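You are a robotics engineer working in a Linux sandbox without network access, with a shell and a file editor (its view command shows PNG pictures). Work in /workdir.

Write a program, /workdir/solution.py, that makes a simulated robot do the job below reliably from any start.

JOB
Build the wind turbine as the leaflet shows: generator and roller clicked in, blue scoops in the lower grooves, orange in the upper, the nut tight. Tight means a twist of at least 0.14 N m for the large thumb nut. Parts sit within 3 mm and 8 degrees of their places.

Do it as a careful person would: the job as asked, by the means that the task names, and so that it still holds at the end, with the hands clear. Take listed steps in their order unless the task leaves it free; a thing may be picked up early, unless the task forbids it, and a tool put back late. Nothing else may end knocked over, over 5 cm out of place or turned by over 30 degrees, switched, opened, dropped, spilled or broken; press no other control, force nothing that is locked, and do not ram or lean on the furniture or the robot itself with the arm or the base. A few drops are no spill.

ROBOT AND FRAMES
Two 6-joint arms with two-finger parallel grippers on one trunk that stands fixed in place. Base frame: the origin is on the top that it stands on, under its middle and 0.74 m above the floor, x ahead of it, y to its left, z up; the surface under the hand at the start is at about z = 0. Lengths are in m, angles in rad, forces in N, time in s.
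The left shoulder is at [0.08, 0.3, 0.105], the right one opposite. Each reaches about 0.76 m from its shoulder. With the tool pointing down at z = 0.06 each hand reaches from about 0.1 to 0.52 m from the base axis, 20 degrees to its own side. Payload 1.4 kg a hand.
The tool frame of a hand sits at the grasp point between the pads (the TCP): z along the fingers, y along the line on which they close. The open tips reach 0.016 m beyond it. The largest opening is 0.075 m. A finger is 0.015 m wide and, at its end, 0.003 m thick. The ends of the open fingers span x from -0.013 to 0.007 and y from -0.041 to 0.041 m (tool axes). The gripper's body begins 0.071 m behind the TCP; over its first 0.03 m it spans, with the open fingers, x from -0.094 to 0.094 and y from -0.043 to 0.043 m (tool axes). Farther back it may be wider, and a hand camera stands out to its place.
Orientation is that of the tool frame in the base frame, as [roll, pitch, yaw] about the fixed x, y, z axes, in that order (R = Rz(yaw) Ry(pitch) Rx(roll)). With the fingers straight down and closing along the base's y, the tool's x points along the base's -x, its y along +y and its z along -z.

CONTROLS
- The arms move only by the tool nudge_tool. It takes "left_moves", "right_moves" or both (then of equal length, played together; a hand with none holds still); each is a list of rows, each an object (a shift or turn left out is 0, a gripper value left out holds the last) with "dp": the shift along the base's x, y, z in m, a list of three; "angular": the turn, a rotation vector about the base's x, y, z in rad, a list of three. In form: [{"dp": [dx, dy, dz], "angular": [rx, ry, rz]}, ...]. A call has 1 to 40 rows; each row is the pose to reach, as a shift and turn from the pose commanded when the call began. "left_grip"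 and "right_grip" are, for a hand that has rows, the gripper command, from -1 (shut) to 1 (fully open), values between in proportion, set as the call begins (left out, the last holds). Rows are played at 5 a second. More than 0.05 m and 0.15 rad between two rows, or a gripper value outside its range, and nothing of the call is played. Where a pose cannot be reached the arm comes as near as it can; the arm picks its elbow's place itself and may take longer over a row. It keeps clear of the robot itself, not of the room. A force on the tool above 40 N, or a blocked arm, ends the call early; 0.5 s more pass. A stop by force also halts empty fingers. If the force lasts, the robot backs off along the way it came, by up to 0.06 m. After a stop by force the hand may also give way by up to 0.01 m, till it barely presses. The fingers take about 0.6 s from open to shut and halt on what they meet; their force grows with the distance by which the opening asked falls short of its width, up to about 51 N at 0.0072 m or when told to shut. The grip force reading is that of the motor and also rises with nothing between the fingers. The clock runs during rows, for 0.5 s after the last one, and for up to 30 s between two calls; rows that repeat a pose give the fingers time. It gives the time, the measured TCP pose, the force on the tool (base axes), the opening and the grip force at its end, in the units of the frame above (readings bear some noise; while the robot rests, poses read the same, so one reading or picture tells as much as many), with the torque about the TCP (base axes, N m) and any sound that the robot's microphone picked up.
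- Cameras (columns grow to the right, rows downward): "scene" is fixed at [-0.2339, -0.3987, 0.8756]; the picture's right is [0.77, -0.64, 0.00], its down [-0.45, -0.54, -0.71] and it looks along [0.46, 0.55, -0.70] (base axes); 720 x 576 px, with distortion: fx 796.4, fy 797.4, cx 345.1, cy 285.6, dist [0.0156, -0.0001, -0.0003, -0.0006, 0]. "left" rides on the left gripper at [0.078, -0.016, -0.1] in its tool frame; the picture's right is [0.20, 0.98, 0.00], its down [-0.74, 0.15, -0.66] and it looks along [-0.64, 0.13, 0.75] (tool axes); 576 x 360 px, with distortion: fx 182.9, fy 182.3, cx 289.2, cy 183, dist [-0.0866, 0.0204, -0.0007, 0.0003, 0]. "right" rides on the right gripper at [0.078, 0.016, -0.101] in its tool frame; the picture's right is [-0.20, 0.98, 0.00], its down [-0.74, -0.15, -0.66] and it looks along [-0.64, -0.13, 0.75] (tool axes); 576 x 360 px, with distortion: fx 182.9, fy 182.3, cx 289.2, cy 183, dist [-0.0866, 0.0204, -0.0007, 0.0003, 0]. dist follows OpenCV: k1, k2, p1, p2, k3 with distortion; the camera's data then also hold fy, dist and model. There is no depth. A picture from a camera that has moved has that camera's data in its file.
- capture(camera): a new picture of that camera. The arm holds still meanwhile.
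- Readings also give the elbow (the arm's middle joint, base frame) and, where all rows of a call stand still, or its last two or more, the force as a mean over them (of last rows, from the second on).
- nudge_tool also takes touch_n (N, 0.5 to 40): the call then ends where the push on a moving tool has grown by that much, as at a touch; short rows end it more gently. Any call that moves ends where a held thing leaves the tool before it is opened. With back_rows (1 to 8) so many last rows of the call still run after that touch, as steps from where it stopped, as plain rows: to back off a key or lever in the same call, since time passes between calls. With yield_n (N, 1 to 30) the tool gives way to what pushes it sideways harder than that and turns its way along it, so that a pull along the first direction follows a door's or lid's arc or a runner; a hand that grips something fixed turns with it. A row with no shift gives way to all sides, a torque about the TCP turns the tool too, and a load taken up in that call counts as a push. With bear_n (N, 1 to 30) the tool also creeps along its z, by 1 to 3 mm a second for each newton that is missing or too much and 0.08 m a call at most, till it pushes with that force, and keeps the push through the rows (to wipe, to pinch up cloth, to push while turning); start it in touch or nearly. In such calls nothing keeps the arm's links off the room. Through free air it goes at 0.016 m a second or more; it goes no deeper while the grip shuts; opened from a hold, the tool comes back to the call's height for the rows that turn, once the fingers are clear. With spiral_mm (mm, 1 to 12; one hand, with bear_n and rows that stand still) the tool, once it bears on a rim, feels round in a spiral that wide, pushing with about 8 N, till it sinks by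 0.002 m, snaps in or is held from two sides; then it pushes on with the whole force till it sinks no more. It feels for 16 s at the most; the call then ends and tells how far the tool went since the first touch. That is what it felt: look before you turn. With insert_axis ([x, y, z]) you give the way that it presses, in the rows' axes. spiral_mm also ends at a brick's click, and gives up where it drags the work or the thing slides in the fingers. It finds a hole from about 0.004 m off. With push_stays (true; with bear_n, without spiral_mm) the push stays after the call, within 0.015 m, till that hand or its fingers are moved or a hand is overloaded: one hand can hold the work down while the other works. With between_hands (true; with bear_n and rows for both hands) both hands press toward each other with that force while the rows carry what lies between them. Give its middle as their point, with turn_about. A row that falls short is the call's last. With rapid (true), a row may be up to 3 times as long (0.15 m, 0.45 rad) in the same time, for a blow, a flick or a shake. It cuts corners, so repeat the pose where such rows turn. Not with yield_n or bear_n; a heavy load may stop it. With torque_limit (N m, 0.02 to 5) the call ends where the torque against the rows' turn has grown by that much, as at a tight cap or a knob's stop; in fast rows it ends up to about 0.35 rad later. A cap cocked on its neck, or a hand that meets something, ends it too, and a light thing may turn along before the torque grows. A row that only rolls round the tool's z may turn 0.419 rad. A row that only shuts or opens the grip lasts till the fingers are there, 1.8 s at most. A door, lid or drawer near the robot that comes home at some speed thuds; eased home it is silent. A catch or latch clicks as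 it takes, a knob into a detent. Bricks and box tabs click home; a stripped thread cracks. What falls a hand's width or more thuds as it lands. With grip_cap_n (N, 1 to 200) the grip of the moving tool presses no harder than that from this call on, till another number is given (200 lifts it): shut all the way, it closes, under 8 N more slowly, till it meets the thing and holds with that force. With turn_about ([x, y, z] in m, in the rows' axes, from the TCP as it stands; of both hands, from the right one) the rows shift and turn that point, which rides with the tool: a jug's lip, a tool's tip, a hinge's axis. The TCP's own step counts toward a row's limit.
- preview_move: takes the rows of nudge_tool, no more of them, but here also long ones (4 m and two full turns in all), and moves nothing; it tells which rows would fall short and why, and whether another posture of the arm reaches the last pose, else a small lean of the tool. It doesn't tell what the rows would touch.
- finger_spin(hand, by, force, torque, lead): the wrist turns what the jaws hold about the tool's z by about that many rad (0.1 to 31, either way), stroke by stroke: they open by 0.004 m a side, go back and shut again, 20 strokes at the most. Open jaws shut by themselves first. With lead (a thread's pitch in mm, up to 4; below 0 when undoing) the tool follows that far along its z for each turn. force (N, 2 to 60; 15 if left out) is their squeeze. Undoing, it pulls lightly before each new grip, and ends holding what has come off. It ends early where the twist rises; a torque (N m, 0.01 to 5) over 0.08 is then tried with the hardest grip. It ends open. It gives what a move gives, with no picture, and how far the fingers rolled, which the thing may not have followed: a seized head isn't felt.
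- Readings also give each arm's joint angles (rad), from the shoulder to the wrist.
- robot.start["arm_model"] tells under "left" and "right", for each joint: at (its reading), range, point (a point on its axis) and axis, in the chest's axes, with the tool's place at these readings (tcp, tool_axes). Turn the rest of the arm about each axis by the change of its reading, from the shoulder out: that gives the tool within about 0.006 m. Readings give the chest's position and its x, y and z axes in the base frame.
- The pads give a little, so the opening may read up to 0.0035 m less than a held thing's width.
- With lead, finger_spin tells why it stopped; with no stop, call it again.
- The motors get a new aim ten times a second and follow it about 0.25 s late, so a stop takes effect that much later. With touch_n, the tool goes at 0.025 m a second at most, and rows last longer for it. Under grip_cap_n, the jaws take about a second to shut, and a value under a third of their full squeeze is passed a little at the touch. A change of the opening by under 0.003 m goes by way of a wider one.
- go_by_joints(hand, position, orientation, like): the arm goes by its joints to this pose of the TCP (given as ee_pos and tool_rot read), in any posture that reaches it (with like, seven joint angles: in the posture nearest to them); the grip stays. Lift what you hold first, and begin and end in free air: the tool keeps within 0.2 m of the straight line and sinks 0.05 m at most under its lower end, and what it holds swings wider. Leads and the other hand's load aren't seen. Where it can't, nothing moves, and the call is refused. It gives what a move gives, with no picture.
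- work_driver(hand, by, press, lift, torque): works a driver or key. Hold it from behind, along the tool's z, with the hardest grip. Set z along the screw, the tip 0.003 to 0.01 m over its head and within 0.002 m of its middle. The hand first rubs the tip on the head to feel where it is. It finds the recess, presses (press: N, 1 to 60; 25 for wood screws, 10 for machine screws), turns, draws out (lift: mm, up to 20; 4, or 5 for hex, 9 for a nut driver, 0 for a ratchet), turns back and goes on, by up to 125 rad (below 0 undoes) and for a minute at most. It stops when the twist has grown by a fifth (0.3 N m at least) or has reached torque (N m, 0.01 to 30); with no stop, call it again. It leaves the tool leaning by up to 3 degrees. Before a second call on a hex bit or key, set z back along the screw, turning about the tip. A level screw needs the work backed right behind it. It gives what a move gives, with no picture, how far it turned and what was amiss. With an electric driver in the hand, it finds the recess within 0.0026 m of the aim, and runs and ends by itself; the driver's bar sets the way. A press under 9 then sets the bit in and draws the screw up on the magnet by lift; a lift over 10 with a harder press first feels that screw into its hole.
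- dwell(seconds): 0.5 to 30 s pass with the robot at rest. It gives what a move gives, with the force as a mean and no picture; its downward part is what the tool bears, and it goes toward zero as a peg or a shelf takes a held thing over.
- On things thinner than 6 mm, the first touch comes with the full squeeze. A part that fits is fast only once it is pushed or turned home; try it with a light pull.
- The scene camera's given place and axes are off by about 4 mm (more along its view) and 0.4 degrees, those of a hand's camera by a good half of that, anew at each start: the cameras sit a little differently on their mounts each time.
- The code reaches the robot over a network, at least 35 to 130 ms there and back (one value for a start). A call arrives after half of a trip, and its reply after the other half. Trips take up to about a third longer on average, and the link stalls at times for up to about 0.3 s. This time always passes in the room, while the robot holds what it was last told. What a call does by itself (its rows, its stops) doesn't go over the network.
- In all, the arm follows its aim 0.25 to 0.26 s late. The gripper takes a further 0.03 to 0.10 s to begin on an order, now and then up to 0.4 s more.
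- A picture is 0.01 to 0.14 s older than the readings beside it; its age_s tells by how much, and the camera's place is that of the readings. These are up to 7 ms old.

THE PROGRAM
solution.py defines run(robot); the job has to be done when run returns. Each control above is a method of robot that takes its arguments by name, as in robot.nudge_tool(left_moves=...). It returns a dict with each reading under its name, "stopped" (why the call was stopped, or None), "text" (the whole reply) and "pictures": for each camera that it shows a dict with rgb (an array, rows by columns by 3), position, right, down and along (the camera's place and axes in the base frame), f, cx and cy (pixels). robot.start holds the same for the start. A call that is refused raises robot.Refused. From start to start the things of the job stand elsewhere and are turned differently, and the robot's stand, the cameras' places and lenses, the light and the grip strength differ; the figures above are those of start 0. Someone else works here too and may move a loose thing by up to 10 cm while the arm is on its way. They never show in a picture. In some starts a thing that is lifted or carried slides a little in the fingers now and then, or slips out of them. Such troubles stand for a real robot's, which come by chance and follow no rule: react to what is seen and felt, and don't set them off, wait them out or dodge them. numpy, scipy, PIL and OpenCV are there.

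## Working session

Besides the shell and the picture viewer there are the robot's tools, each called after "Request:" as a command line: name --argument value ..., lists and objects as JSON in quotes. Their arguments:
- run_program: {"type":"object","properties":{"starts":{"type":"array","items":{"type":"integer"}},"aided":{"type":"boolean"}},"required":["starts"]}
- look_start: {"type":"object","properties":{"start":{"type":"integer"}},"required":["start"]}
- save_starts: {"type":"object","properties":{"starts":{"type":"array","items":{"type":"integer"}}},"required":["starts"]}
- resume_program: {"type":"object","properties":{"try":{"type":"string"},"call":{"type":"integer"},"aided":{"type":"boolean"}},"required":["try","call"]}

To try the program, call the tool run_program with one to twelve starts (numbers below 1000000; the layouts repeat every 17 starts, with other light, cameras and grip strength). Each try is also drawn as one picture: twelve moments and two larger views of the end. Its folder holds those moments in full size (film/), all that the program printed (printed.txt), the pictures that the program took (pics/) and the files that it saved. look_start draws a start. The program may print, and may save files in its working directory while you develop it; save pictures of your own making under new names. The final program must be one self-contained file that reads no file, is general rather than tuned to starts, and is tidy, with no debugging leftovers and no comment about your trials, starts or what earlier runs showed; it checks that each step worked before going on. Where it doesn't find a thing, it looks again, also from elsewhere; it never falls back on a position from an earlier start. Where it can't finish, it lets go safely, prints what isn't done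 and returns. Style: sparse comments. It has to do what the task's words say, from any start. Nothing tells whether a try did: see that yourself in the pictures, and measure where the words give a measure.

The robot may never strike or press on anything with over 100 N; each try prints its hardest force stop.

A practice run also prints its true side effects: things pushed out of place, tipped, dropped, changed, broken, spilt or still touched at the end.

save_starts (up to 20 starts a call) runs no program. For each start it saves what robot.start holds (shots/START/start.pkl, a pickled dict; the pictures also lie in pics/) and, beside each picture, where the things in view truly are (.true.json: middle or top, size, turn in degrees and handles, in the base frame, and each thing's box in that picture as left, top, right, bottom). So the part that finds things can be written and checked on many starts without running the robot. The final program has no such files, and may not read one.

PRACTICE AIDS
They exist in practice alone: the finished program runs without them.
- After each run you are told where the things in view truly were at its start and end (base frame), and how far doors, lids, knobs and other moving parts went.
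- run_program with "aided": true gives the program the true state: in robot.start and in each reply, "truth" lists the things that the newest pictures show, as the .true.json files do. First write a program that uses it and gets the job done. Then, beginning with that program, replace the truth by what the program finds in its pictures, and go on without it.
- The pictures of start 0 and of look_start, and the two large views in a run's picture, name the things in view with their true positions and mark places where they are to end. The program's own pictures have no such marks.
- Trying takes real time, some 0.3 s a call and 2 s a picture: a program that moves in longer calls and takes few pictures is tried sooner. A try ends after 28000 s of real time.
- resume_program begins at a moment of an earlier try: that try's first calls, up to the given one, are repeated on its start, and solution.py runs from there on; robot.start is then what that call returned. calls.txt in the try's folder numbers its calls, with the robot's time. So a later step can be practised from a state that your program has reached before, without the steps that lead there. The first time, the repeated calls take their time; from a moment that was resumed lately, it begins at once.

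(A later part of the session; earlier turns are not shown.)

View /workdir/tmp/a.png

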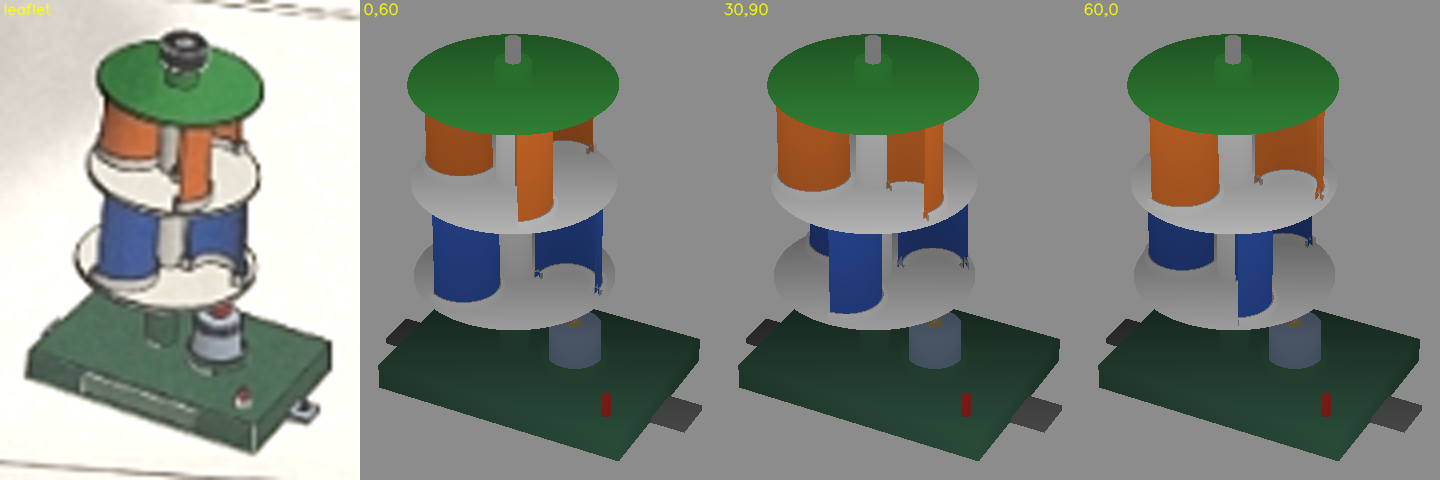

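```bash
cd /workdir; ls; ls dev tmp; wc -l dev/*.py; cat solution.py; cat dev/a_core.py dev/b_shapes.py
```

```text
dev
dev_old
pics
runs
shots
solution.py
start0
tmp
dev:
__pycache__
a_core.py
b_shapes.py
c_vision.py
d_body.py
e_find.py
f_arm.py
g_cell.py
x_ba.py
x_dev.py
x_fake.py
x_probe.py
x_sheet.py
x_util.py

tmp:
a.png
b.png
ba3.pkl
base.png
f
fake.py
k.py
m.py
o0
o1
plate.png
s0.png
s1.png
s2.png
s3.png
t1.py
t10.py
t10b.py
t11.py
t12.py
t13.py
t14.py
t15.py
t16.py
t17.py
t18.py
t19.py
t2.py
t3.py
t4.py
t5.py
t6.py
t7.py
t8.py
t9.py
  163 dev/a_core.py
  207 dev/b_shapes.py
  251 dev/c_vision.py
   96 dev/d_body.py
  150 dev/e_find.py
  183 dev/f_arm.py
  161 dev/g_cell.py
   29 dev/x_ba.py
   48 dev/x_dev.py
   53 dev/x_fake.py
   34 dev/x_probe.py
    8 dev/x_sheet.py
   47 dev/x_util.py
 1430 total
import sys
sys.path.insert(0,'/workdir/dev')
from x_dev import *
def run(robot):
    VERBOSE[0]=1;t0=time.time()
    cell=Cell(Tap(robot));cell.explore();cell.look(cell.view());report(cell);print(time.time()-t0,time.process_time())
    L=cell.arms[0];print(L.tool.state.reshape(4,6)*1000,cell.base.world.p*1000,cell.base.world.yaw/DEG)
    save(cell,'explored')
    for p,t in (((-.06,.17,.07),30),((-.03,.20,.10),40),((-.0,.215,.13),45)):
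        try: L.travel(Pose(cell.base.world(p),hand_rotation(-.15,t*DEG)));cell.view(L)
        except Setback as e: print(e)
"""Builds the wind turbine kit in the order of its leaflet."""
import functools
import itertools

import cv2
import numpy as np
from scipy.sparse.csgraph import dijkstra
from scipy.spatial import ConvexHull
from scipy.spatial.distance import cdist
from scipy.spatial.transform import Rotation

MM = 0.001
DEG = np.pi / 180
UP = np.array([0.0, 0.0, 1.0])


# ---------------------------------------------------------------- geometry

def rot_x(a):
    c, s = np.cos(a), np.sin(a)
    return np.array([[1, 0, 0], [0, c, -s], [0, s, c]])


def rot_y(a):
    c, s = np.cos(a), np.sin(a)
    return np.array([[c, 0, s], [0, 1, 0], [-s, 0, c]])


def rot_z(a):
    c, s = np.cos(a), np.sin(a)
    return np.array([[c, -s, 0], [s, c, 0], [0, 0, 1]])


def rot_exp(v):
    return cv2.Rodrigues(np.array(v, float))[0]


def rot_log(R):
    return Rotation.from_matrix(R).as_rotvec()


def wrap(a, period=2 * np.pi):
    return (a + period / 2) % period - period / 2


def norm(v):
    return np.sqrt(np.sum(np.square(v), axis=-1))


def unit(v):
    return v / np.maximum(norm(v), 1e-12)[..., None]


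def heading(v):
    return np.arctan2(v[1], v[0])


def polar(a, r=1.0, z=0.0):
    return np.stack(np.broadcast_arrays(r * np.cos(a), r * np.sin(a), z), -1)


class Pose:
    def __init__(self, p=(0, 0, 0), R=None):
        self.p = np.array(p, float)
        self.R = np.eye(3) if R is None else R

    def __matmul__(self, other):
        return Pose(self.p + self.R @ other.p, self.R @ other.R)

    def __call__(self, points):
        return np.asarray(points, float) @ self.R.T + self.p

    def inv(self):
        return Pose(-self.p @ self.R, self.R.T)

    def local(self, points):
        return (points - self.p) @ self.R

    def shifted(self, d):
        return Pose(self.p + d, self.R)

    def raised(self, dz):
        return self.shifted(dz * UP)

    def plus(self, step):
        """Shift by step[:3] and turn about the own origin by step[3:], both in outer axes."""
        return Pose(self.p + step[:3], rot_exp(step[3:]) @ self.R)

    def minus(self, other):
        return np.r_[self.p - other.p, rot_log(self.R @ other.R.T)]

    @property
    def yaw(self):
        return heading(self.R[:, 0])

    @property
    def lean(self):
        return np.arccos(np.clip(self.R[2, 2], -1, 1))


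def upright(p, yaw=0.0):
    return Pose(p, rot_z(yaw))


# -------------------------------------------------------------- kinematics

FINGERS_DOWN = np.diag([-1.0, 1.0, -1.0])
LINKS = np.array([[0.02, 0, 0], [0, 0, 0.264], [0.245, 0, 0.06], [0, 0, -0.074], [0, 0, 0], [-0.044, 0, -0.1663]])
JOINT_AXES = (2, 1, 1, 1, 0, 2)
JOINT_LOW = np.array([-2.58, -1.536, -1.536, -3.107, -1.536, -2.059])
JOINT_HIGH = np.array([2.58, 2.059, 1.483, -0.035, 1.536, 2.059])
SIDE = {'left': 1, 'right': -1}


def hand_rotation(yaw, tilt):
    """Pads upright, the camera looking along yaw, the fingers leaning that way by tilt."""
    return rot_z(yaw) @ rot_y(-tilt) @ FINGERS_DOWN


def arm_root(hand):
    return np.array([0.06, 0.3 * SIDE[hand], 0.105])


def forward(hand, q):
    """Tool pose, joint points and joint axes."""
    p, R = arm_root(hand), np.eye(3)
    points, axes = np.empty((6, 3)), np.empty((6, 3))
    for j, axis in enumerate(JOINT_AXES):
        points[j], axes[j] = p, R[:, axis]
        R = R @ (rot_x, rot_y, rot_z)[axis](q[j])
        p = p + R @ LINKS[j]
    return Pose(p, R @ FINGERS_DOWN), points, axes


def inverse(hand, pose):
    """Joint angles with the elbow up, or None beyond reach. Limits are not applied."""
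    R = pose.R @ FINGERS_DOWN
    wrist = pose.p - R @ LINKS[5] - arm_root(hand)
    q1 = heading(wrist)
    M = rot_z(-q1) @ R
    pitch, q5, q6 = np.arctan2(M[0, 2], M[2, 2]), -np.arcsin(np.clip(M[1, 2], -1, 1)), np.arctan2(M[1, 0], M[1, 1])
    r = np.hypot(wrist[0], wrist[1]) - LINKS[0, 0] - LINKS[3, 2] * np.sin(pitch)
    z = wrist[2] - LINKS[3, 2] * np.cos(pitch)
    upper, fore = norm(LINKS[1]), norm(LINKS[2])
    cosine = (r * r + z * z - upper ** 2 - fore ** 2) / (2 * upper * fore)
    if abs(cosine) >= 1:
        return None
    bend = np.arccos(cosine)
    q2 = np.arctan2(r, z) - np.arctan2(fore * np.sin(bend), upper + fore * cosine)
    q3 = bend - np.arctan2(LINKS[2, 0], LINKS[2, 2])
    return np.array([q1, q2, q3, pitch - q2 - q3, q5, q6])


def joint_room(q):
    """Least distance to a joint's end or to the outstretched elbow."""
    if q is None:
        return -1.0
    return min(np.min(q - JOINT_LOW), np.min(JOINT_HIGH - q), q[2] + 1.05)


def jacobian(hand, q, point=None):
    pose, points, axes = forward(hand, q)
    return np.vstack([np.cross(axes, (pose.p if point is None else point) - points).T, axes.T])
from a_core import *


# ------------------------------------------------------------------ shapes

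COLOURS = {
    'table': (140, 140, 140), 'pine': (52, 92, 70), 'green': (45, 120, 50), 'blue': (40, 70, 145),
    'orange': (180, 92, 35), 'yellow': (210, 172, 42), 'red': (150, 35, 30), 'black': (38, 38, 38),
    'white': (190, 190, 190), 'groove': (135, 135, 135), 'slate': (105, 122, 145), 'steel': (130, 130, 130),
    'brass': (140, 120, 70), 'hole': (45, 45, 45), 'finger': (55, 55, 55), 'unknown': (100, 100, 100),
}
PAINT = {name: i for i, name in enumerate(COLOURS)}
OPPONENT = np.array([[1 / 3, 1 / 3, 1 / 3], [0.7071, -0.7071, 0], [0.4082, 0.4082, -0.8165]], np.float32)
SHADES = np.array(list(COLOURS.values())) @ OPPONENT.T


def spread(length, step, least):
    n = int(np.clip(length / step, least, 70))
    return (np.arange(n) + 0.5) / n


def straight(a, b, out, step):
    s = spread(norm(b - a), step, 1)[:, None]
    return a + s * (b - a), np.tile(unit(b - a), (len(s), 1)), np.tile(out, (len(s), 1))


class Round:
    """Upright cylinder, tube or half tube (mm). Its edges: T top, B bottom, t and b inner, S sides, E ends."""

    def __init__(self, paint, radius, z0, z1, edges='', bore=0.0, at=(0, 0), facing=None):
        self.paint, self.edges, self.facing = PAINT[paint], edges, facing
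        self.radius, self.bore, self.z0, self.z1 = radius * MM, bore * MM, z0 * MM, z1 * MM
        self.at = np.array([at[0], at[1], 0]) * MM
        self.corners = self.at + np.array([[-self.radius, -self.radius, self.z0], [self.radius, self.radius, self.z1]])

    def covers(self, x, y):
        return True if self.facing is None else x * np.cos(self.facing) + y * np.sin(self.facing) >= 0

    def distance(self, points):
        x, y, z = ((points - self.at) @ rot_z(self.facing or 0)).T
        if self.facing is None:
            side = np.hypot(x, y) - self.radius
        else:
            middle = (self.radius + self.bore) / 2
            side = np.where(x > 0, np.abs(np.hypot(x, y) - middle), np.hypot(x, np.abs(y) - middle))
            side = side - (self.radius - middle)
        over = np.maximum(z - self.z1, self.z0 - z)
        return np.hypot(np.maximum(side, 0), np.maximum(over, 0)) + np.minimum(np.maximum(side, over), 0)

    def depth(self, eye, rays):
        ex, ey, ez = eye - self.at
        dx, dy, dz = rays.T
        a, b = dx * dx + dy * dy + 1e-12, ex * dx + ey * dy
        t = ((self.z1 if ez > self.z0 else self.z0) - ez) / (dz + 1e-12)
        x, y = ex + t * dx, ey + t * dy
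        rr = x * x + y * y
        best = np.where((rr <= self.radius ** 2) & (rr >= self.bore ** 2) & (t > 0) & self.covers(x, y), t, np.inf)
        for r in (self.radius, self.bore) if self.bore else (self.radius,):
            disc = b * b - a * (ex * ex + ey * ey - r * r)
            root = np.sqrt(np.abs(disc))
            for sign in (-1, 1) if self.bore else (-1,):
                t = (sign * root - b) / a
                z = ez + t * dz
                hit = (disc > 0) & (t > 0) & (t < best) & (z >= self.z0) & (z <= self.z1)
                best = np.where(hit & self.covers(ex + t * dx, ey + t * dy), t, best)
        return best

    def arc(self, step):
        span = 2 * np.pi if self.facing is None else np.pi
        return (self.facing or 0) + span * (spread(self.radius * span, step, 10) - 0.5)

    def curves(self, eye, step):
        """Edges as (points, tangents, directions out of the solid)."""
        a = self.arc(step)
        for key, r, z, out, up in (('T', self.radius, self.z1, 1, 1), ('B', self.radius, self.z0, 1, 0),
                                   ('t', self.bore, self.z1, -1, 1), ('b', self.bore, self.z0, -1, 0)):
            if key in self.edges and r > step / 2:
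                yield self.at + polar(a, r, z), polar(a + np.pi / 2), polar(a, out, up)
        posts = []
        away = np.hypot(*(eye - self.at)[:2])
        if 'S' in self.edges and away > self.radius:
            for a in heading(eye - self.at) + np.arccos(self.radius / away) * np.array([-1, 1]):
                if self.covers(np.cos(a), np.sin(a)):
                    posts.append((polar(a, self.radius), polar(a)))
        if 'E' in self.edges:
            for a in self.facing + np.array([-np.pi, np.pi]) / 2:
                posts += [(polar(a, r), polar(a, out) - polar(self.facing))
                          for r, out in ((self.radius, 1), (self.bore, -1))]
        for foot, out in posts:
            yield straight(self.at + foot + self.z0 * UP, self.at + foot + self.z1 * UP, out, step)


class Block:
    """Convex solid given by its corners (mm); its edges are pairs of their numbers."""

    def __init__(self, paint, corners, edges=()):
        self.paint, self.corners, self.edges = PAINT[paint], np.array(list(corners)) * MM, edges
        self.planes = np.unique(ConvexHull(self.corners).equations.round(7), axis=0)

    def distance(self, points):
        return (points @ self.planes[:, :3].T + self.planes[:, 3]).max(1)

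    def depth(self, eye, rays):
        rate = rays @ self.planes[:, :3].T + 1e-12
        t = -(self.planes[:, :3] @ eye + self.planes[:, 3]) / rate
        enter, leave = np.where(rate < 0, t, -np.inf).max(1), np.where(rate > 0, t, np.inf).min(1)
        return np.where((enter < leave) & (enter > 0), enter, np.inf)

    def curves(self, eye, step):
        for i, j in self.edges:
            a, b = self.corners[i], self.corners[j]
            faces = np.abs(self.planes @ np.r_[(a + b) / 2, 1]) < 1e-6
            yield straight(a, b, self.planes[faces, :3].sum(0), step)


class Balls:
    """Rough bulk of the robot's parts (m)."""
    paint = PAINT['unknown']

    def __init__(self, centres, radii):
        self.centres, self.radii = centres, radii
        self.corners = np.vstack([centres - radii[:, None], centres + radii[:, None]])

    def distance(self, points):
        return (cdist(points, self.centres) - self.radii).min(1)

    def depth(self, eye, rays):
        along = rays @ (self.centres - eye).T
        inside = along ** 2 - norm(self.centres - eye) ** 2 + self.radii ** 2
        return np.where((inside > 0) & (along > 0), along, np.inf).min(1)


def box(paint, xs, ys, zs, edges=()):
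    return Block(paint, itertools.product(xs, ys, zs), edges)


class Shape:
    def __init__(self, *solids):
        self.solids = solids
        corners = np.vstack([s.corners for s in solids])
        self.middle = (corners.min(0) + corners.max(0)) / 2
        self.size = norm(corners.max(0) - self.middle)
        self.radius, self.height = corners[:, 0].max(), corners[:, 2].max()


DIM = dict(
    bx0=-54.3, bx1=84.3, by=49.4, bz=15.2, boss_r=8, boss_z=36, shaft_r=3.95, shaft_z=195, sock_x=35, sock_r=17, sock_b=14.5,
    sock_z=21, led_x=69.5, led_y=-34, led_r=2.4, led_z=27,
    gen_r=13.6, gen_z=23.1, gen_foot=2, col_r=3.4, col_z=24.5, pin_r=1.2, pin_z=35,
    rol_r=6.7, rol_z=11.8, rol_h=1.7,
    bea_r=11, bea_z=8, seal_o=9.1, seal_i=6.3, bea_h=4.3,
    whe_r=27.9, whe_z=8.7, whe_y=25.1, whe_yz=8.9, whe_hub=9, whe_top=12.9, whe_h=4,
    pla_r=52, pla_z=2.9, hub_r=9, hub_z=56, pla_h=4, gro_c=30, gro_z=7.5, gro_o=18.6, gro_i=15.4,
    sco_r=17.9, sco_i=16.1, sco_z=52,
    dis_r=52, dis_z=2.4, dis_hub=9, dis_top=14, dis_h=3.9,
    nut_r=14.6, nut_z=14.5, nut_h=4, bz0=1.2, sco_0=.9, rol_0=1, whe_0=.7, pla_0=2.5, dis_0=1.4, nut_0=3,
    fin_z=14.0, fin_zb=14.4, fin_f=7, fin_b=-4.8, fin_t=2.3, fin_B=-29.5, fin_T=7.45, fin_F=7.2, fin_y=-0.25, fin_Y=0.25)
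BOX_EDGES = [(i, i + bit) for i in range(8) for bit in (1, 2, 4) if not i & bit]
THIRDS = np.arange(3) * 2 * np.pi / 3


def make_shapes(D):
    d = type('D', (), D)
    def scoop(paint):
        return Shape(Round(paint, d.sco_r, d.sco_0, d.sco_z, 'TBtbSE', d.sco_i, facing=0))
    def finger(side):
        tip = [(d.fin_b, d.fin_y, d.fin_zb), (d.fin_b, d.fin_t, d.fin_zb), (d.fin_f, d.fin_y, d.fin_z), (d.fin_f, d.fin_t, d.fin_z),
               (d.fin_B, d.fin_Y, -15), (d.fin_B, d.fin_T, -15), (d.fin_F, d.fin_Y, -15), (d.fin_F, d.fin_T, -15)]
        root = tip[4:] + [(x, y, z) for z in (-52, -72) for x in (-58, 7) for y in (2, 24)]
        return Shape(Block('finger', np.array(tip) * (1, side, 1), ((0, 4), (3, 7), (0, 2), (2, 3))),
                     Block('unknown', np.array(root) * (1, side, 1)))
    return {
        'base': Shape(box('pine', (d.bx0, d.bx1), (-d.by, d.by), (d.bz0, d.bz), BOX_EDGES), Round('pine', d.boss_r, d.bz, d.boss_z),
                      Round('steel', d.shaft_r, d.boss_z, d.shaft_z, 'ST'),
                      Round('pine', d.sock_r, d.bz, d.sock_z, '', d.sock_b, (d.sock_x, 0)),
                      Round('red', d.led_r, d.bz, d.led_z, 'S', at=(d.led_x, d.led_y)), box('unknown', (-73, 103), (-11, 11), (0, 3))),
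        'generator': Shape(Round('slate', d.gen_r, d.gen_foot, d.gen_z, 'TBS'), Round('black', d.gen_r - .1, 0, d.gen_foot),
                           Round('brass', d.col_r, d.gen_z, d.col_z, 'TB'), Round('steel', d.pin_r, d.col_z, d.pin_z)),
        'roller': Shape(Round('red', d.rol_r, d.rol_0, d.rol_z, 'TBS'), Round('hole', d.rol_h, 2, d.rol_z + .05, 'T')),
        'bearing': Shape(Round('steel', d.bea_r, 0, d.bea_z), Round('black', d.seal_o, 1, d.bea_z + .05, 'Tt', d.seal_i),
                         Round('black', d.bea_h, 1, d.bea_z + .05)),
        'wheel': Shape(Round('black', d.whe_r, d.whe_0, d.whe_z, 'TBS'), Round('yellow', d.whe_y, 1, d.whe_yz, 'T'),
                       Round('yellow', d.whe_hub, 1, d.whe_top), Round('hole', d.whe_h, 1, d.whe_top + .05, 'T')),
        'plate': Shape(Round('white', d.pla_r, d.pla_0, d.pla_z, 'TB'), Round('white', d.hub_r, 0, d.hub_z, 'TS'),
                       Round('hole', d.pla_h, 1, d.hub_z + .05, 'T'),
                       *(Round('white', 20.5, 3, d.gro_z, '', 13.5, polar(a, d.gro_c), a + np.pi / 2) for a in THIRDS),
                       *(Round('groove', d.gro_o, 3, d.gro_z + .05, 'Tt', d.gro_i, polar(a, d.gro_c), a + np.pi / 2) for a in THIRDS)),
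        'blue': scoop('blue'), 'orange': scoop('orange'),
        'disc': Shape(Round('green', d.dis_r, d.dis_0, d.dis_z, 'TB'), Round('green', d.dis_hub, 0, d.dis_top, 'TS'),
                      Round('hole', d.dis_h, 1, d.dis_top + .05, 'T')),
        'nut': Shape(Round('black', d.nut_r, d.nut_0, d.nut_z, 'TBS')),
        'finger+': finger(1), 'finger-': finger(-1),
    }


SHAPES = make_shapes(DIM)
SHAPES['palm'] = Shape(box('unknown', (-94, 8), (-45, 45), (-95, -64)), Round('unknown', 30, -220, -95, at=(-44, 0)))
SHAPES['leaflets'] = Shape(Block('unknown', [(x, y, z) for x in (-245, 900) for y, z in ((205, 0), (205, 8), (370, 260), (420, 260), (420, 0))]))
SHAPES['wall'] = Shape(box('unknown', (-600, -490), (-600, 600), (0, 900)))
SHAPES['other kit'] = Shape(box('unknown', (345, 900), (-125, 190), (0, 56)))
SHAPES['trunk'] = Shape(Round('unknown', 53, 0, 30), Round('unknown', 42, 30, 60),
                        Balls(np.linspace((0, 0, 0.08), (-0.16, 0, 0.54), 20), np.full(20, 0.03)),
                        Balls(np.array([(-0.16, 0, 0.6), (-0.115, 0, 0.68)]), np.array([0.04, 0.06])),
                        *(Round('unknown', 45, 0, 80, at=(60, y)) for y in (-300, 300)),
                        *(box('unknown', (20, 100), (y - 103, y + 103), (0, 22)) for y in (-300, 300)))
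GROOVE = upright((0.030, 0, 0.003), np.pi / 2)
GROOVE_DEPTH = 0.0045
```

```bash
cd /workdir; cat dev/c_vision.py dev/d_body.py
```

```text
from b_shapes import *


# ------------------------------------------------------------------ vision

def twists_about(points, axes):
    """Motions (shift at the origin, turn) of unit turns about these axes, one a column."""
    return np.hstack([np.cross(points, axes), axes]).T


class Node:
    """A frame within its parent's frame; one of a kind has that kind's shape."""

    def __init__(self, pose, parent=None, kind=None):
        self.state, self.parent, self.kind, self.shape = pose, parent, kind, SHAPES.get(kind)

    @property
    def world(self):
        return self.parent.world @ self.state if self.parent else self.state

    def chain(self):
        return [self] + (self.parent.chain() if self.parent else [])

    def correct(self, state, step):
        self.state = state.plus(step)

    def twists(self):
        axes = self.parent.world.R if self.parent else np.eye(3)
        return np.hstack([np.vstack([axes, 0 * axes]), twists_about(self.world.p, axes.T)])


def doubt(xy, z=0.01, lean=0.01, yaw=0.01):
    """Covariance of a pose from standard deviations in mm and degrees."""
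    return np.diag(np.square([xy * MM, xy * MM, z * MM, lean * DEG, lean * DEG, yaw * DEG]))


def camera_pose(picture):
    u, _, vt = np.linalg.svd(np.array([picture['right'], picture['down'], picture['along']]).T)
    return Pose(picture['position'], u @ vt)


class View:
    """A white-balanced picture in opponent colours, with its lens and its camera's frame."""

    def __init__(self, picture, node):
        self.node = node
        self.focal = np.array([picture['f'], picture.get('fy', picture['f'])])
        self.centre = np.array([picture['cx'], picture['cy']])
        self.dist = np.array(picture.get('dist', np.zeros(5)), float)
        rgb = np.asarray(picture['rgb'], np.float32)
        coarse = cv2.resize(rgb, None, fx=0.125, fy=0.125, interpolation=cv2.INTER_AREA).reshape(-1, 3)
        coarse = coarse[coarse.mean(1) >= 0.7 * np.percentile(coarse.mean(1), 70)]
        tint = np.median(coarse / (coarse.mean(1, keepdims=True) + 1e-3), axis=0)
        self.image = cv2.transform(rgb, OPPONENT * np.float32(140 / np.median(coarse.mean(1)) / tint))
        self.limits = np.array(rgb.shape[1::-1]) - 1

    def project(self, points):
        q = self.node.world.local(points)
        z = np.maximum(q[..., 2], 0.3 * norm(q) + 1e-9)
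        x, y = q[..., 0] / z, q[..., 1] / z
        k1, k2, p1, p2, k3 = self.dist
        rr = x * x + y * y
        k = 1 + rr * (k1 + rr * (k2 + rr * k3))
        return np.stack([x * k + 2 * p1 * x * y + p2 * (rr + 2 * x * x),
                         y * k + p1 * (rr + 2 * y * y) + 2 * p2 * x * y], -1) * self.focal + self.centre

    def rays(self, pixels):
        flat = cv2.undistortPointsIter(((pixels - self.centre) / self.focal).reshape(-1, 1, 2), np.eye(3), self.dist,
                                       None, None, (cv2.TERM_CRITERIA_COUNT, 12, 0))[:, 0]
        return unit(np.c_[flat, np.ones(len(flat))]) @ self.node.world.R.T

    def inside(self, pixels, margin=2.0):
        return np.all((pixels >= margin) & (pixels <= self.limits - margin), axis=-1)

    def scale(self, point):
        """Length that one pixel covers at this point."""
        return max(self.node.world.local(point)[2], 0.03) / self.focal[0]


def sample(image, pixels, method=cv2.INTER_LINEAR):
    flat = np.asarray(pixels, np.float32).reshape(-1, 2)
    padded = np.zeros((len(flat) // 1024 + 1, 1024, 2), np.float32)
    padded.reshape(-1, 2)[:len(flat)] = flat
    values = cv2.remap(image, padded, None, method, borderMode=cv2.BORDER_REPLICATE)
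    return values.reshape(-1, *image.shape[2:])[:len(flat)].reshape(pixels.shape[:-1] + image.shape[2:])


def cast(things, eye, rays):
    """Distance to the first of the things that each ray meets, and the paint there."""
    depth, paint = np.full(len(rays), np.inf), np.zeros(len(rays), int)
    for thing in things:
        pose = thing.world
        middle = pose(thing.shape.middle) - eye
        along = np.maximum(rays @ middle, 0)
        near = np.flatnonzero(middle @ middle - along ** 2 < thing.shape.size ** 2)
        own_eye, own_rays = pose.local(eye), rays[near] @ pose.R
        for solid in thing.shape.solids if len(near) else ():
            t = solid.depth(own_eye, own_rays)
            closer = t < depth[near]
            depth[near[closer]], paint[near[closer]] = t[closer], solid.paint
    return depth, paint


EDGE_NOISE = 0.5
OUTLINE_NOISE = 0.15


class Outline:
    """The visible edges of a thing in a view, each with the likeliest steps in colour across it."""

    def __init__(self, view, thing, scene, reach):
        self.view, self.thing, self.count, self.found = view, thing, 0, 0
        pose, eye = thing.world, view.node.world.p
        step = 3 * view.scale(pose(thing.shape.middle))
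        curves = [c for solid in thing.shape.solids for c in solid.curves(pose.local(eye), step)]
        if not curves:
            return
        points, tangents, outs = (np.vstack(part) for part in zip(*curves))
        pixels = view.project(pose(points))
        keep = np.flatnonzero(view.inside(pixels, 3))
        sight = pose(points[keep] + 0.2 * MM * outs[keep]) - eye
        keep = keep[cast(scene, eye, unit(sight))[0] > norm(sight) - 0.1 * MM]
        if not len(keep):
            return
        pixels = pixels[keep]
        along = unit(view.project(pose(points[keep] + 0.1 * MM * tangents[keep])) - pixels)
        across = along[:, ::-1] * (1, -1)
        paints = cast(scene, eye, view.rays(np.vstack([pixels - across, pixels + across])))[1].reshape(2, -1)
        change = SHADES[paints[1]] - SHADES[paints[0]]
        coloured = norm(change[:, 1:]) > 20
        shiny = (paints == PAINT['steel']).any(0) & (np.abs(change[:, 0]) < 65) & ~coloured
        good = (paints[0] != paints[1]) & (coloured | shiny | (np.abs(change[:, 0]) > 30))
        good &= (paints != PAINT['unknown']).all(0)
        if not good.any():
            return
        change[shiny, 0] = 45
        probe = change * np.where(coloured[:, None], (0.01, 1, 1), (1, 0, 0))
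        probe = (probe / np.maximum(np.sum(probe * change, 1, keepdims=True), 1))[good]
        self.index = keep[good]
        self.points, self.across, self.count = points[keep[good]], across[good], int(good.sum())
        beside = view.project(pose(self.points + MM * outs[keep[good]])) - pixels[good]
        self.outward = np.sign(np.sum(beside * self.across, 1))
        offsets = np.arange(-reach - 1, reach + 1.01, 0.5)
        grid = pixels[good, None] + offsets[:, None] * self.across[:, None]
        strip = sample(view.image, grid + np.array([-1, 0, 1])[:, None, None, None] * along[good, None], cv2.INTER_CUBIC)
        profile = np.einsum('nkc,nc->nk', strip.mean(0), probe)
        slope = (profile[:, 3:] + profile[:, 2:-1] - profile[:, 1:-2] - profile[:, :-3]) / 2
        slope = np.where(shiny[good, None], np.abs(slope), slope)
        before, here, after = slope[:, :-2], slope[:, 1:-1], slope[:, 2:]
        strength = np.where((here >= before) & (here > after) & (here > 0.06), here, 0)
        where = offsets[2:-3] + 0.25 + 0.25 * (after - before) / np.maximum(2 * here - before - after, 1e-6)
        best = np.argsort(-strength, axis=1)[:, :3]
        strength = np.take_along_axis(strength, best, 1)
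        self.strength = strength / np.maximum(strength[:, :1], 0.2)
        self.steps = np.take_along_axis(where, best, 1) + np.sum(pixels[good] * self.across, 1, keepdims=True)

    def misfit(self, slack):
        """Misses (pixels), their weights, and their gradients for a motion of the thing."""
        points = self.thing.world(self.points)
        seen = np.sum(self.view.project(points + 1e-5 * np.eye(4, 3)[:, None]) * self.across, -1)
        misses = seen[3][:, None] - self.steps
        trust = self.strength ** 2 / (1 + (misses / slack) ** 2) ** 2
        rows, pick = np.arange(self.count), trust.argmax(1)
        self.miss, self.weight = misses[rows, pick], trust[rows, pick]
        self.found = int(np.sum((np.abs(self.miss) < 1.0) & (self.weight > 0)))
        gradient = (seen[:3] - seen[3]).T / 1e-5
        return self.miss, self.weight, np.hstack([gradient, np.cross(points, gradient)])

    def information(self, slack):
        """Normal equations for a motion of the thing against the camera; the last column is their right side."""
        miss, weight, gradient = self.misfit(slack)
        J = np.hstack([gradient, miss[:, None], self.across, self.outward[:, None]])
        A = J.T @ (J * weight[:, None]) / EDGE_NOISE ** 2
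        # A whole outline may lie a little off or look a little too wide; that is eliminated here.
        return A[:6, :7] - A[:6, 7:] @ np.linalg.solve(A[7:, 7:] + np.eye(3) / OUTLINE_NOISE ** 2, A[7:, :7])


def matched(outlines, thing=None):
    """How many edge points were found, and how many should show."""
    own = [o for o in outlines if thing is None or o.thing is thing]
    return sum(o.found for o in own), sum(o.count for o in own)


class Belief:
    """One Gaussian over the errors of many frames."""

    def __init__(self):
        self.slots, self.cov = {}, np.zeros((0, 0))

    def assume(self, node, cov):
        if node not in self.slots:
            self.slots[node] = slice(len(self.cov), len(self.cov) + len(cov))
            self.cov = np.pad(self.cov, (0, len(cov)))
        self.cov[self.slots[node]] = self.cov[:, self.slots[node]] = 0
        return self.loosen(node, cov)

    def loosen(self, node, cov):
        self.cov[self.slots[node], self.slots[node]] += cov
        return self

    def forget_all_but(self, things, kinds):
        """Drops the frames of these kinds that are no longer among the things."""
        kept = {node: slot for node, slot in self.slots.items() if node.kind not in kinds or node in things}
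        index = np.r_[tuple(kept.values())]
        self.cov = self.cov[np.ix_(index, index)]
        self.slots = {node: slice(*np.searchsorted(index, (slot.start, slot.stop))) for node, slot in kept.items()}

    def fade(self, node, keep, variance):
        """Keeps a share of each of the node's errors and makes the rest unknown again."""
        self.cov[self.slots[node]] *= keep[:, None]
        self.cov[:, self.slots[node]] *= keep
        self.loosen(node, np.diag(variance * (1 - keep ** 2)))
        node.correct(node.state * keep, 0)

    def snapshot(self):
        return {node: node.state for node in self.slots}, self.cov.copy()

    def restore(self, snapshot):
        self.apply(snapshot[0], np.zeros(len(self.cov)))
        self.cov = snapshot[1].copy()

    def apply(self, states, step):
        for node, slot in self.slots.items():
            node.correct(states[node], step[slot])

    def twists(self, node):
        T = np.zeros((6, len(self.cov)))
        for link in node.chain():
            if link in self.slots:
                T[:, self.slots[link]] = link.twists()
        return T

    def fit(self, sightings, reaches, guess=0):
        """Moves the frames till the outlines match. A sighting is (view, things to match, all that may hide them)."""
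        states, prior = self.snapshot()
        step, outlines = np.zeros(len(prior)) + guess, []
        self.apply(states, step)
        for reach in reaches:
            outlines = [Outline(view, thing, scene, reach) for view, things, scene in sightings for thing in things]
            outlines = [o for o in outlines if o.count]
            for slack in (0.7, 0.45, 0.3):
                H, g = np.zeros_like(prior), np.zeros(len(prior))
                for outline in outlines:
                    A = outline.information(max(slack * reach, 0.9))
                    T = self.twists(outline.thing) - self.twists(outline.view.node)
                    H += T.T @ A[:, :6] @ T
                    g += T.T @ A[:, 6]
                cov = np.linalg.solve(np.eye(len(prior)) + prior @ H, prior)
                self.cov, step = (cov + cov.T) / 2, cov @ (H @ step - g)
                self.apply(states, step)
        return outlines
from c_vision import *


# ---------------------------------------------------------- the arm's body

def weight_torques(hand, q):
    tool, points, axes = forward(hand, q)
    masses = np.array([0, 1.24, 0.85, 0.46, 0.35, 0.65])
    centres = np.array([points[0], (points[1] + points[2]) / 2, (points[2] + points[3]) / 2,
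                        (points[3] + 3 * points[4]) / 4 + 0.04 * axes[4], points[4] + 0.036 * tool.R[:, 2],
                        tool((-0.044, 0, -0.09))])
    return np.array([np.cross(masses[j:] @ (centres[j:] - points[j]), -9.81 * UP) @ axes[j] for j in range(6)])


class Tool(Node):
    """The true tool frame. Its errors: joint zeros, sag under weight, wander with posture, and the arm's seat."""
    SAG = np.array([0, 0.55, 0.45, 5.5, 8, 0]) * 1e-3
    PLAY = np.array([1.2, 0, 0, 2.5, 1.9, 1.0]) * 1e-3
    VARIANCE = np.square(1e-3 * np.array([15, 15, 15, 35, 35, 35, 0, 0.4, 0.4, 3.5, 6, 0,
                                          0.8, 0.6, 0.6, 1.5, 1.5, 1.5, 4, 4, 3, 8, 12, 0]))

    def __init__(self, hand, q):
        super().__init__(np.zeros(24))
        self.hand, self.q, self.trend = hand, q, np.zeros(6)
        self.follow(q)

    def follow(self, q):
        """Takes a new reading; gives the share of each error that outlasts the move."""
        moved, self.q, self.torques = q - self.q, q, weight_torques(self.hand, q)
        self.trend = np.clip(self.trend + moved / 0.002, -1, 1)
        self.correct(self.state, 0)
        return np.repeat([1, 1, np.exp(-0.01 - norm(moved) / 0.5), 1], 6)

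    def bend(self, torques):
        zeros, sag, wander, _ = self.state.reshape(4, 6)
        return zeros + (self.SAG + sag) * torques + wander + self.PLAY * np.clip(torques / 0.15 - self.trend, -1, 1)

    def correct(self, state, step):
        self.state = state + step
        root = Pose(arm_root(self.hand))
        self.seat = root.plus(self.state[18:]) @ root.inv()
        self.angles = self.q + self.bend(self.torques)
        pose, self.points, self.axes = forward(self.hand, self.angles)
        self.pose = self.seat @ pose

    @property
    def world(self):
        return self.pose

    def twists(self):
        joints = twists_about(self.seat(self.points), self.axes @ self.seat.R.T)
        return np.hstack([joints, joints * self.torques, joints, Node(Pose(arm_root(self.hand))).twists()])

    def angles_for(self, pose):
        return inverse(self.hand, self.seat.inv() @ pose)

    def pose_at(self, angles):
        return self.seat @ forward(self.hand, angles)[0]

    def reading_at(self, angles):
        """The pose that is read when the joints truly stand at these angles."""
        return forward(self.hand, angles - self.bend(weight_torques(self.hand, angles - self.state[:6])))[0]

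    def room(self, angles):
        return -1.0 if angles is None else min(joint_room(angles), joint_room(angles - self.state[:6]))


def link_balls(hand, q):
    """Balls that fill the arm from the shoulder to the gripper's motor."""
    tool, points, axes = forward(hand, q)
    crook = points[2] + 0.06 * rot_z(q[0]) @ rot_y(q[1] + q[2]) @ UP
    centres = np.vstack([np.linspace(points[1], points[2], 7), np.linspace(crook, points[3], 7), points[4],
                         points[4] + 0.055 * axes[4], (points[3] + points[4]) / 2 + 0.04 * axes[4],
                         tool((-0.044, 0, -0.12))])
    return centres, MM * np.array([55, 42, 38, 38, 38, 42, 55, 55, 40, 36, 36, 36, 40, 48, 40, 42, 42, 36])


@functools.lru_cache(maxsize=None)
def hand_balls(hand, gap_mm):
    """Balls that fill the camera, the palm and the fingers, in the tool's frame."""
    balls = [(84, -17 * SIDE[hand], -112, 24)]
    balls += [(x, -(6 + 0.14 * x) * SIDE[hand], 0.22 * x - 132, 5) for x in range(-10, 65, 12)]
    balls += [(x, y, -84, 18) for x in (-80, -62, -44, -26, -9) for y in (-28, 0, 28)]
    balls += [(x, side * (gap_mm / 2 + 12), -63, 12) for x in (-84, -64, -44, -24, -5) for side in (1, -1)]
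    for z, back, thick in ((14, -8, 3), (8, -12, 4), (2, -16, 5), (-5, -21, 6), (-14, -28, 8), (-25, -36, 12),
                           (-38, -45, 18), (-50, -56, 24)):
        balls += [(x, side * (gap_mm + thick) / 2, z, thick / 2)
                  for x in np.linspace(back + thick / 2, 7 - thick / 2, 4) for side in (1, -1)]
    balls = np.array(balls) * MM
    return balls[:, :3], balls[:, 3]


def camera_mount(hand):
    side = SIDE[hand]
    return camera_pose({'position': (0.0782, -0.0162 * side, -0.1007), 'right': (0.2031 * side, 0.9792, 0),
                        'down': (-0.7385, 0.1532 * side, -0.6566), 'along': (-0.643, 0.1333 * side, 0.7542)})
```

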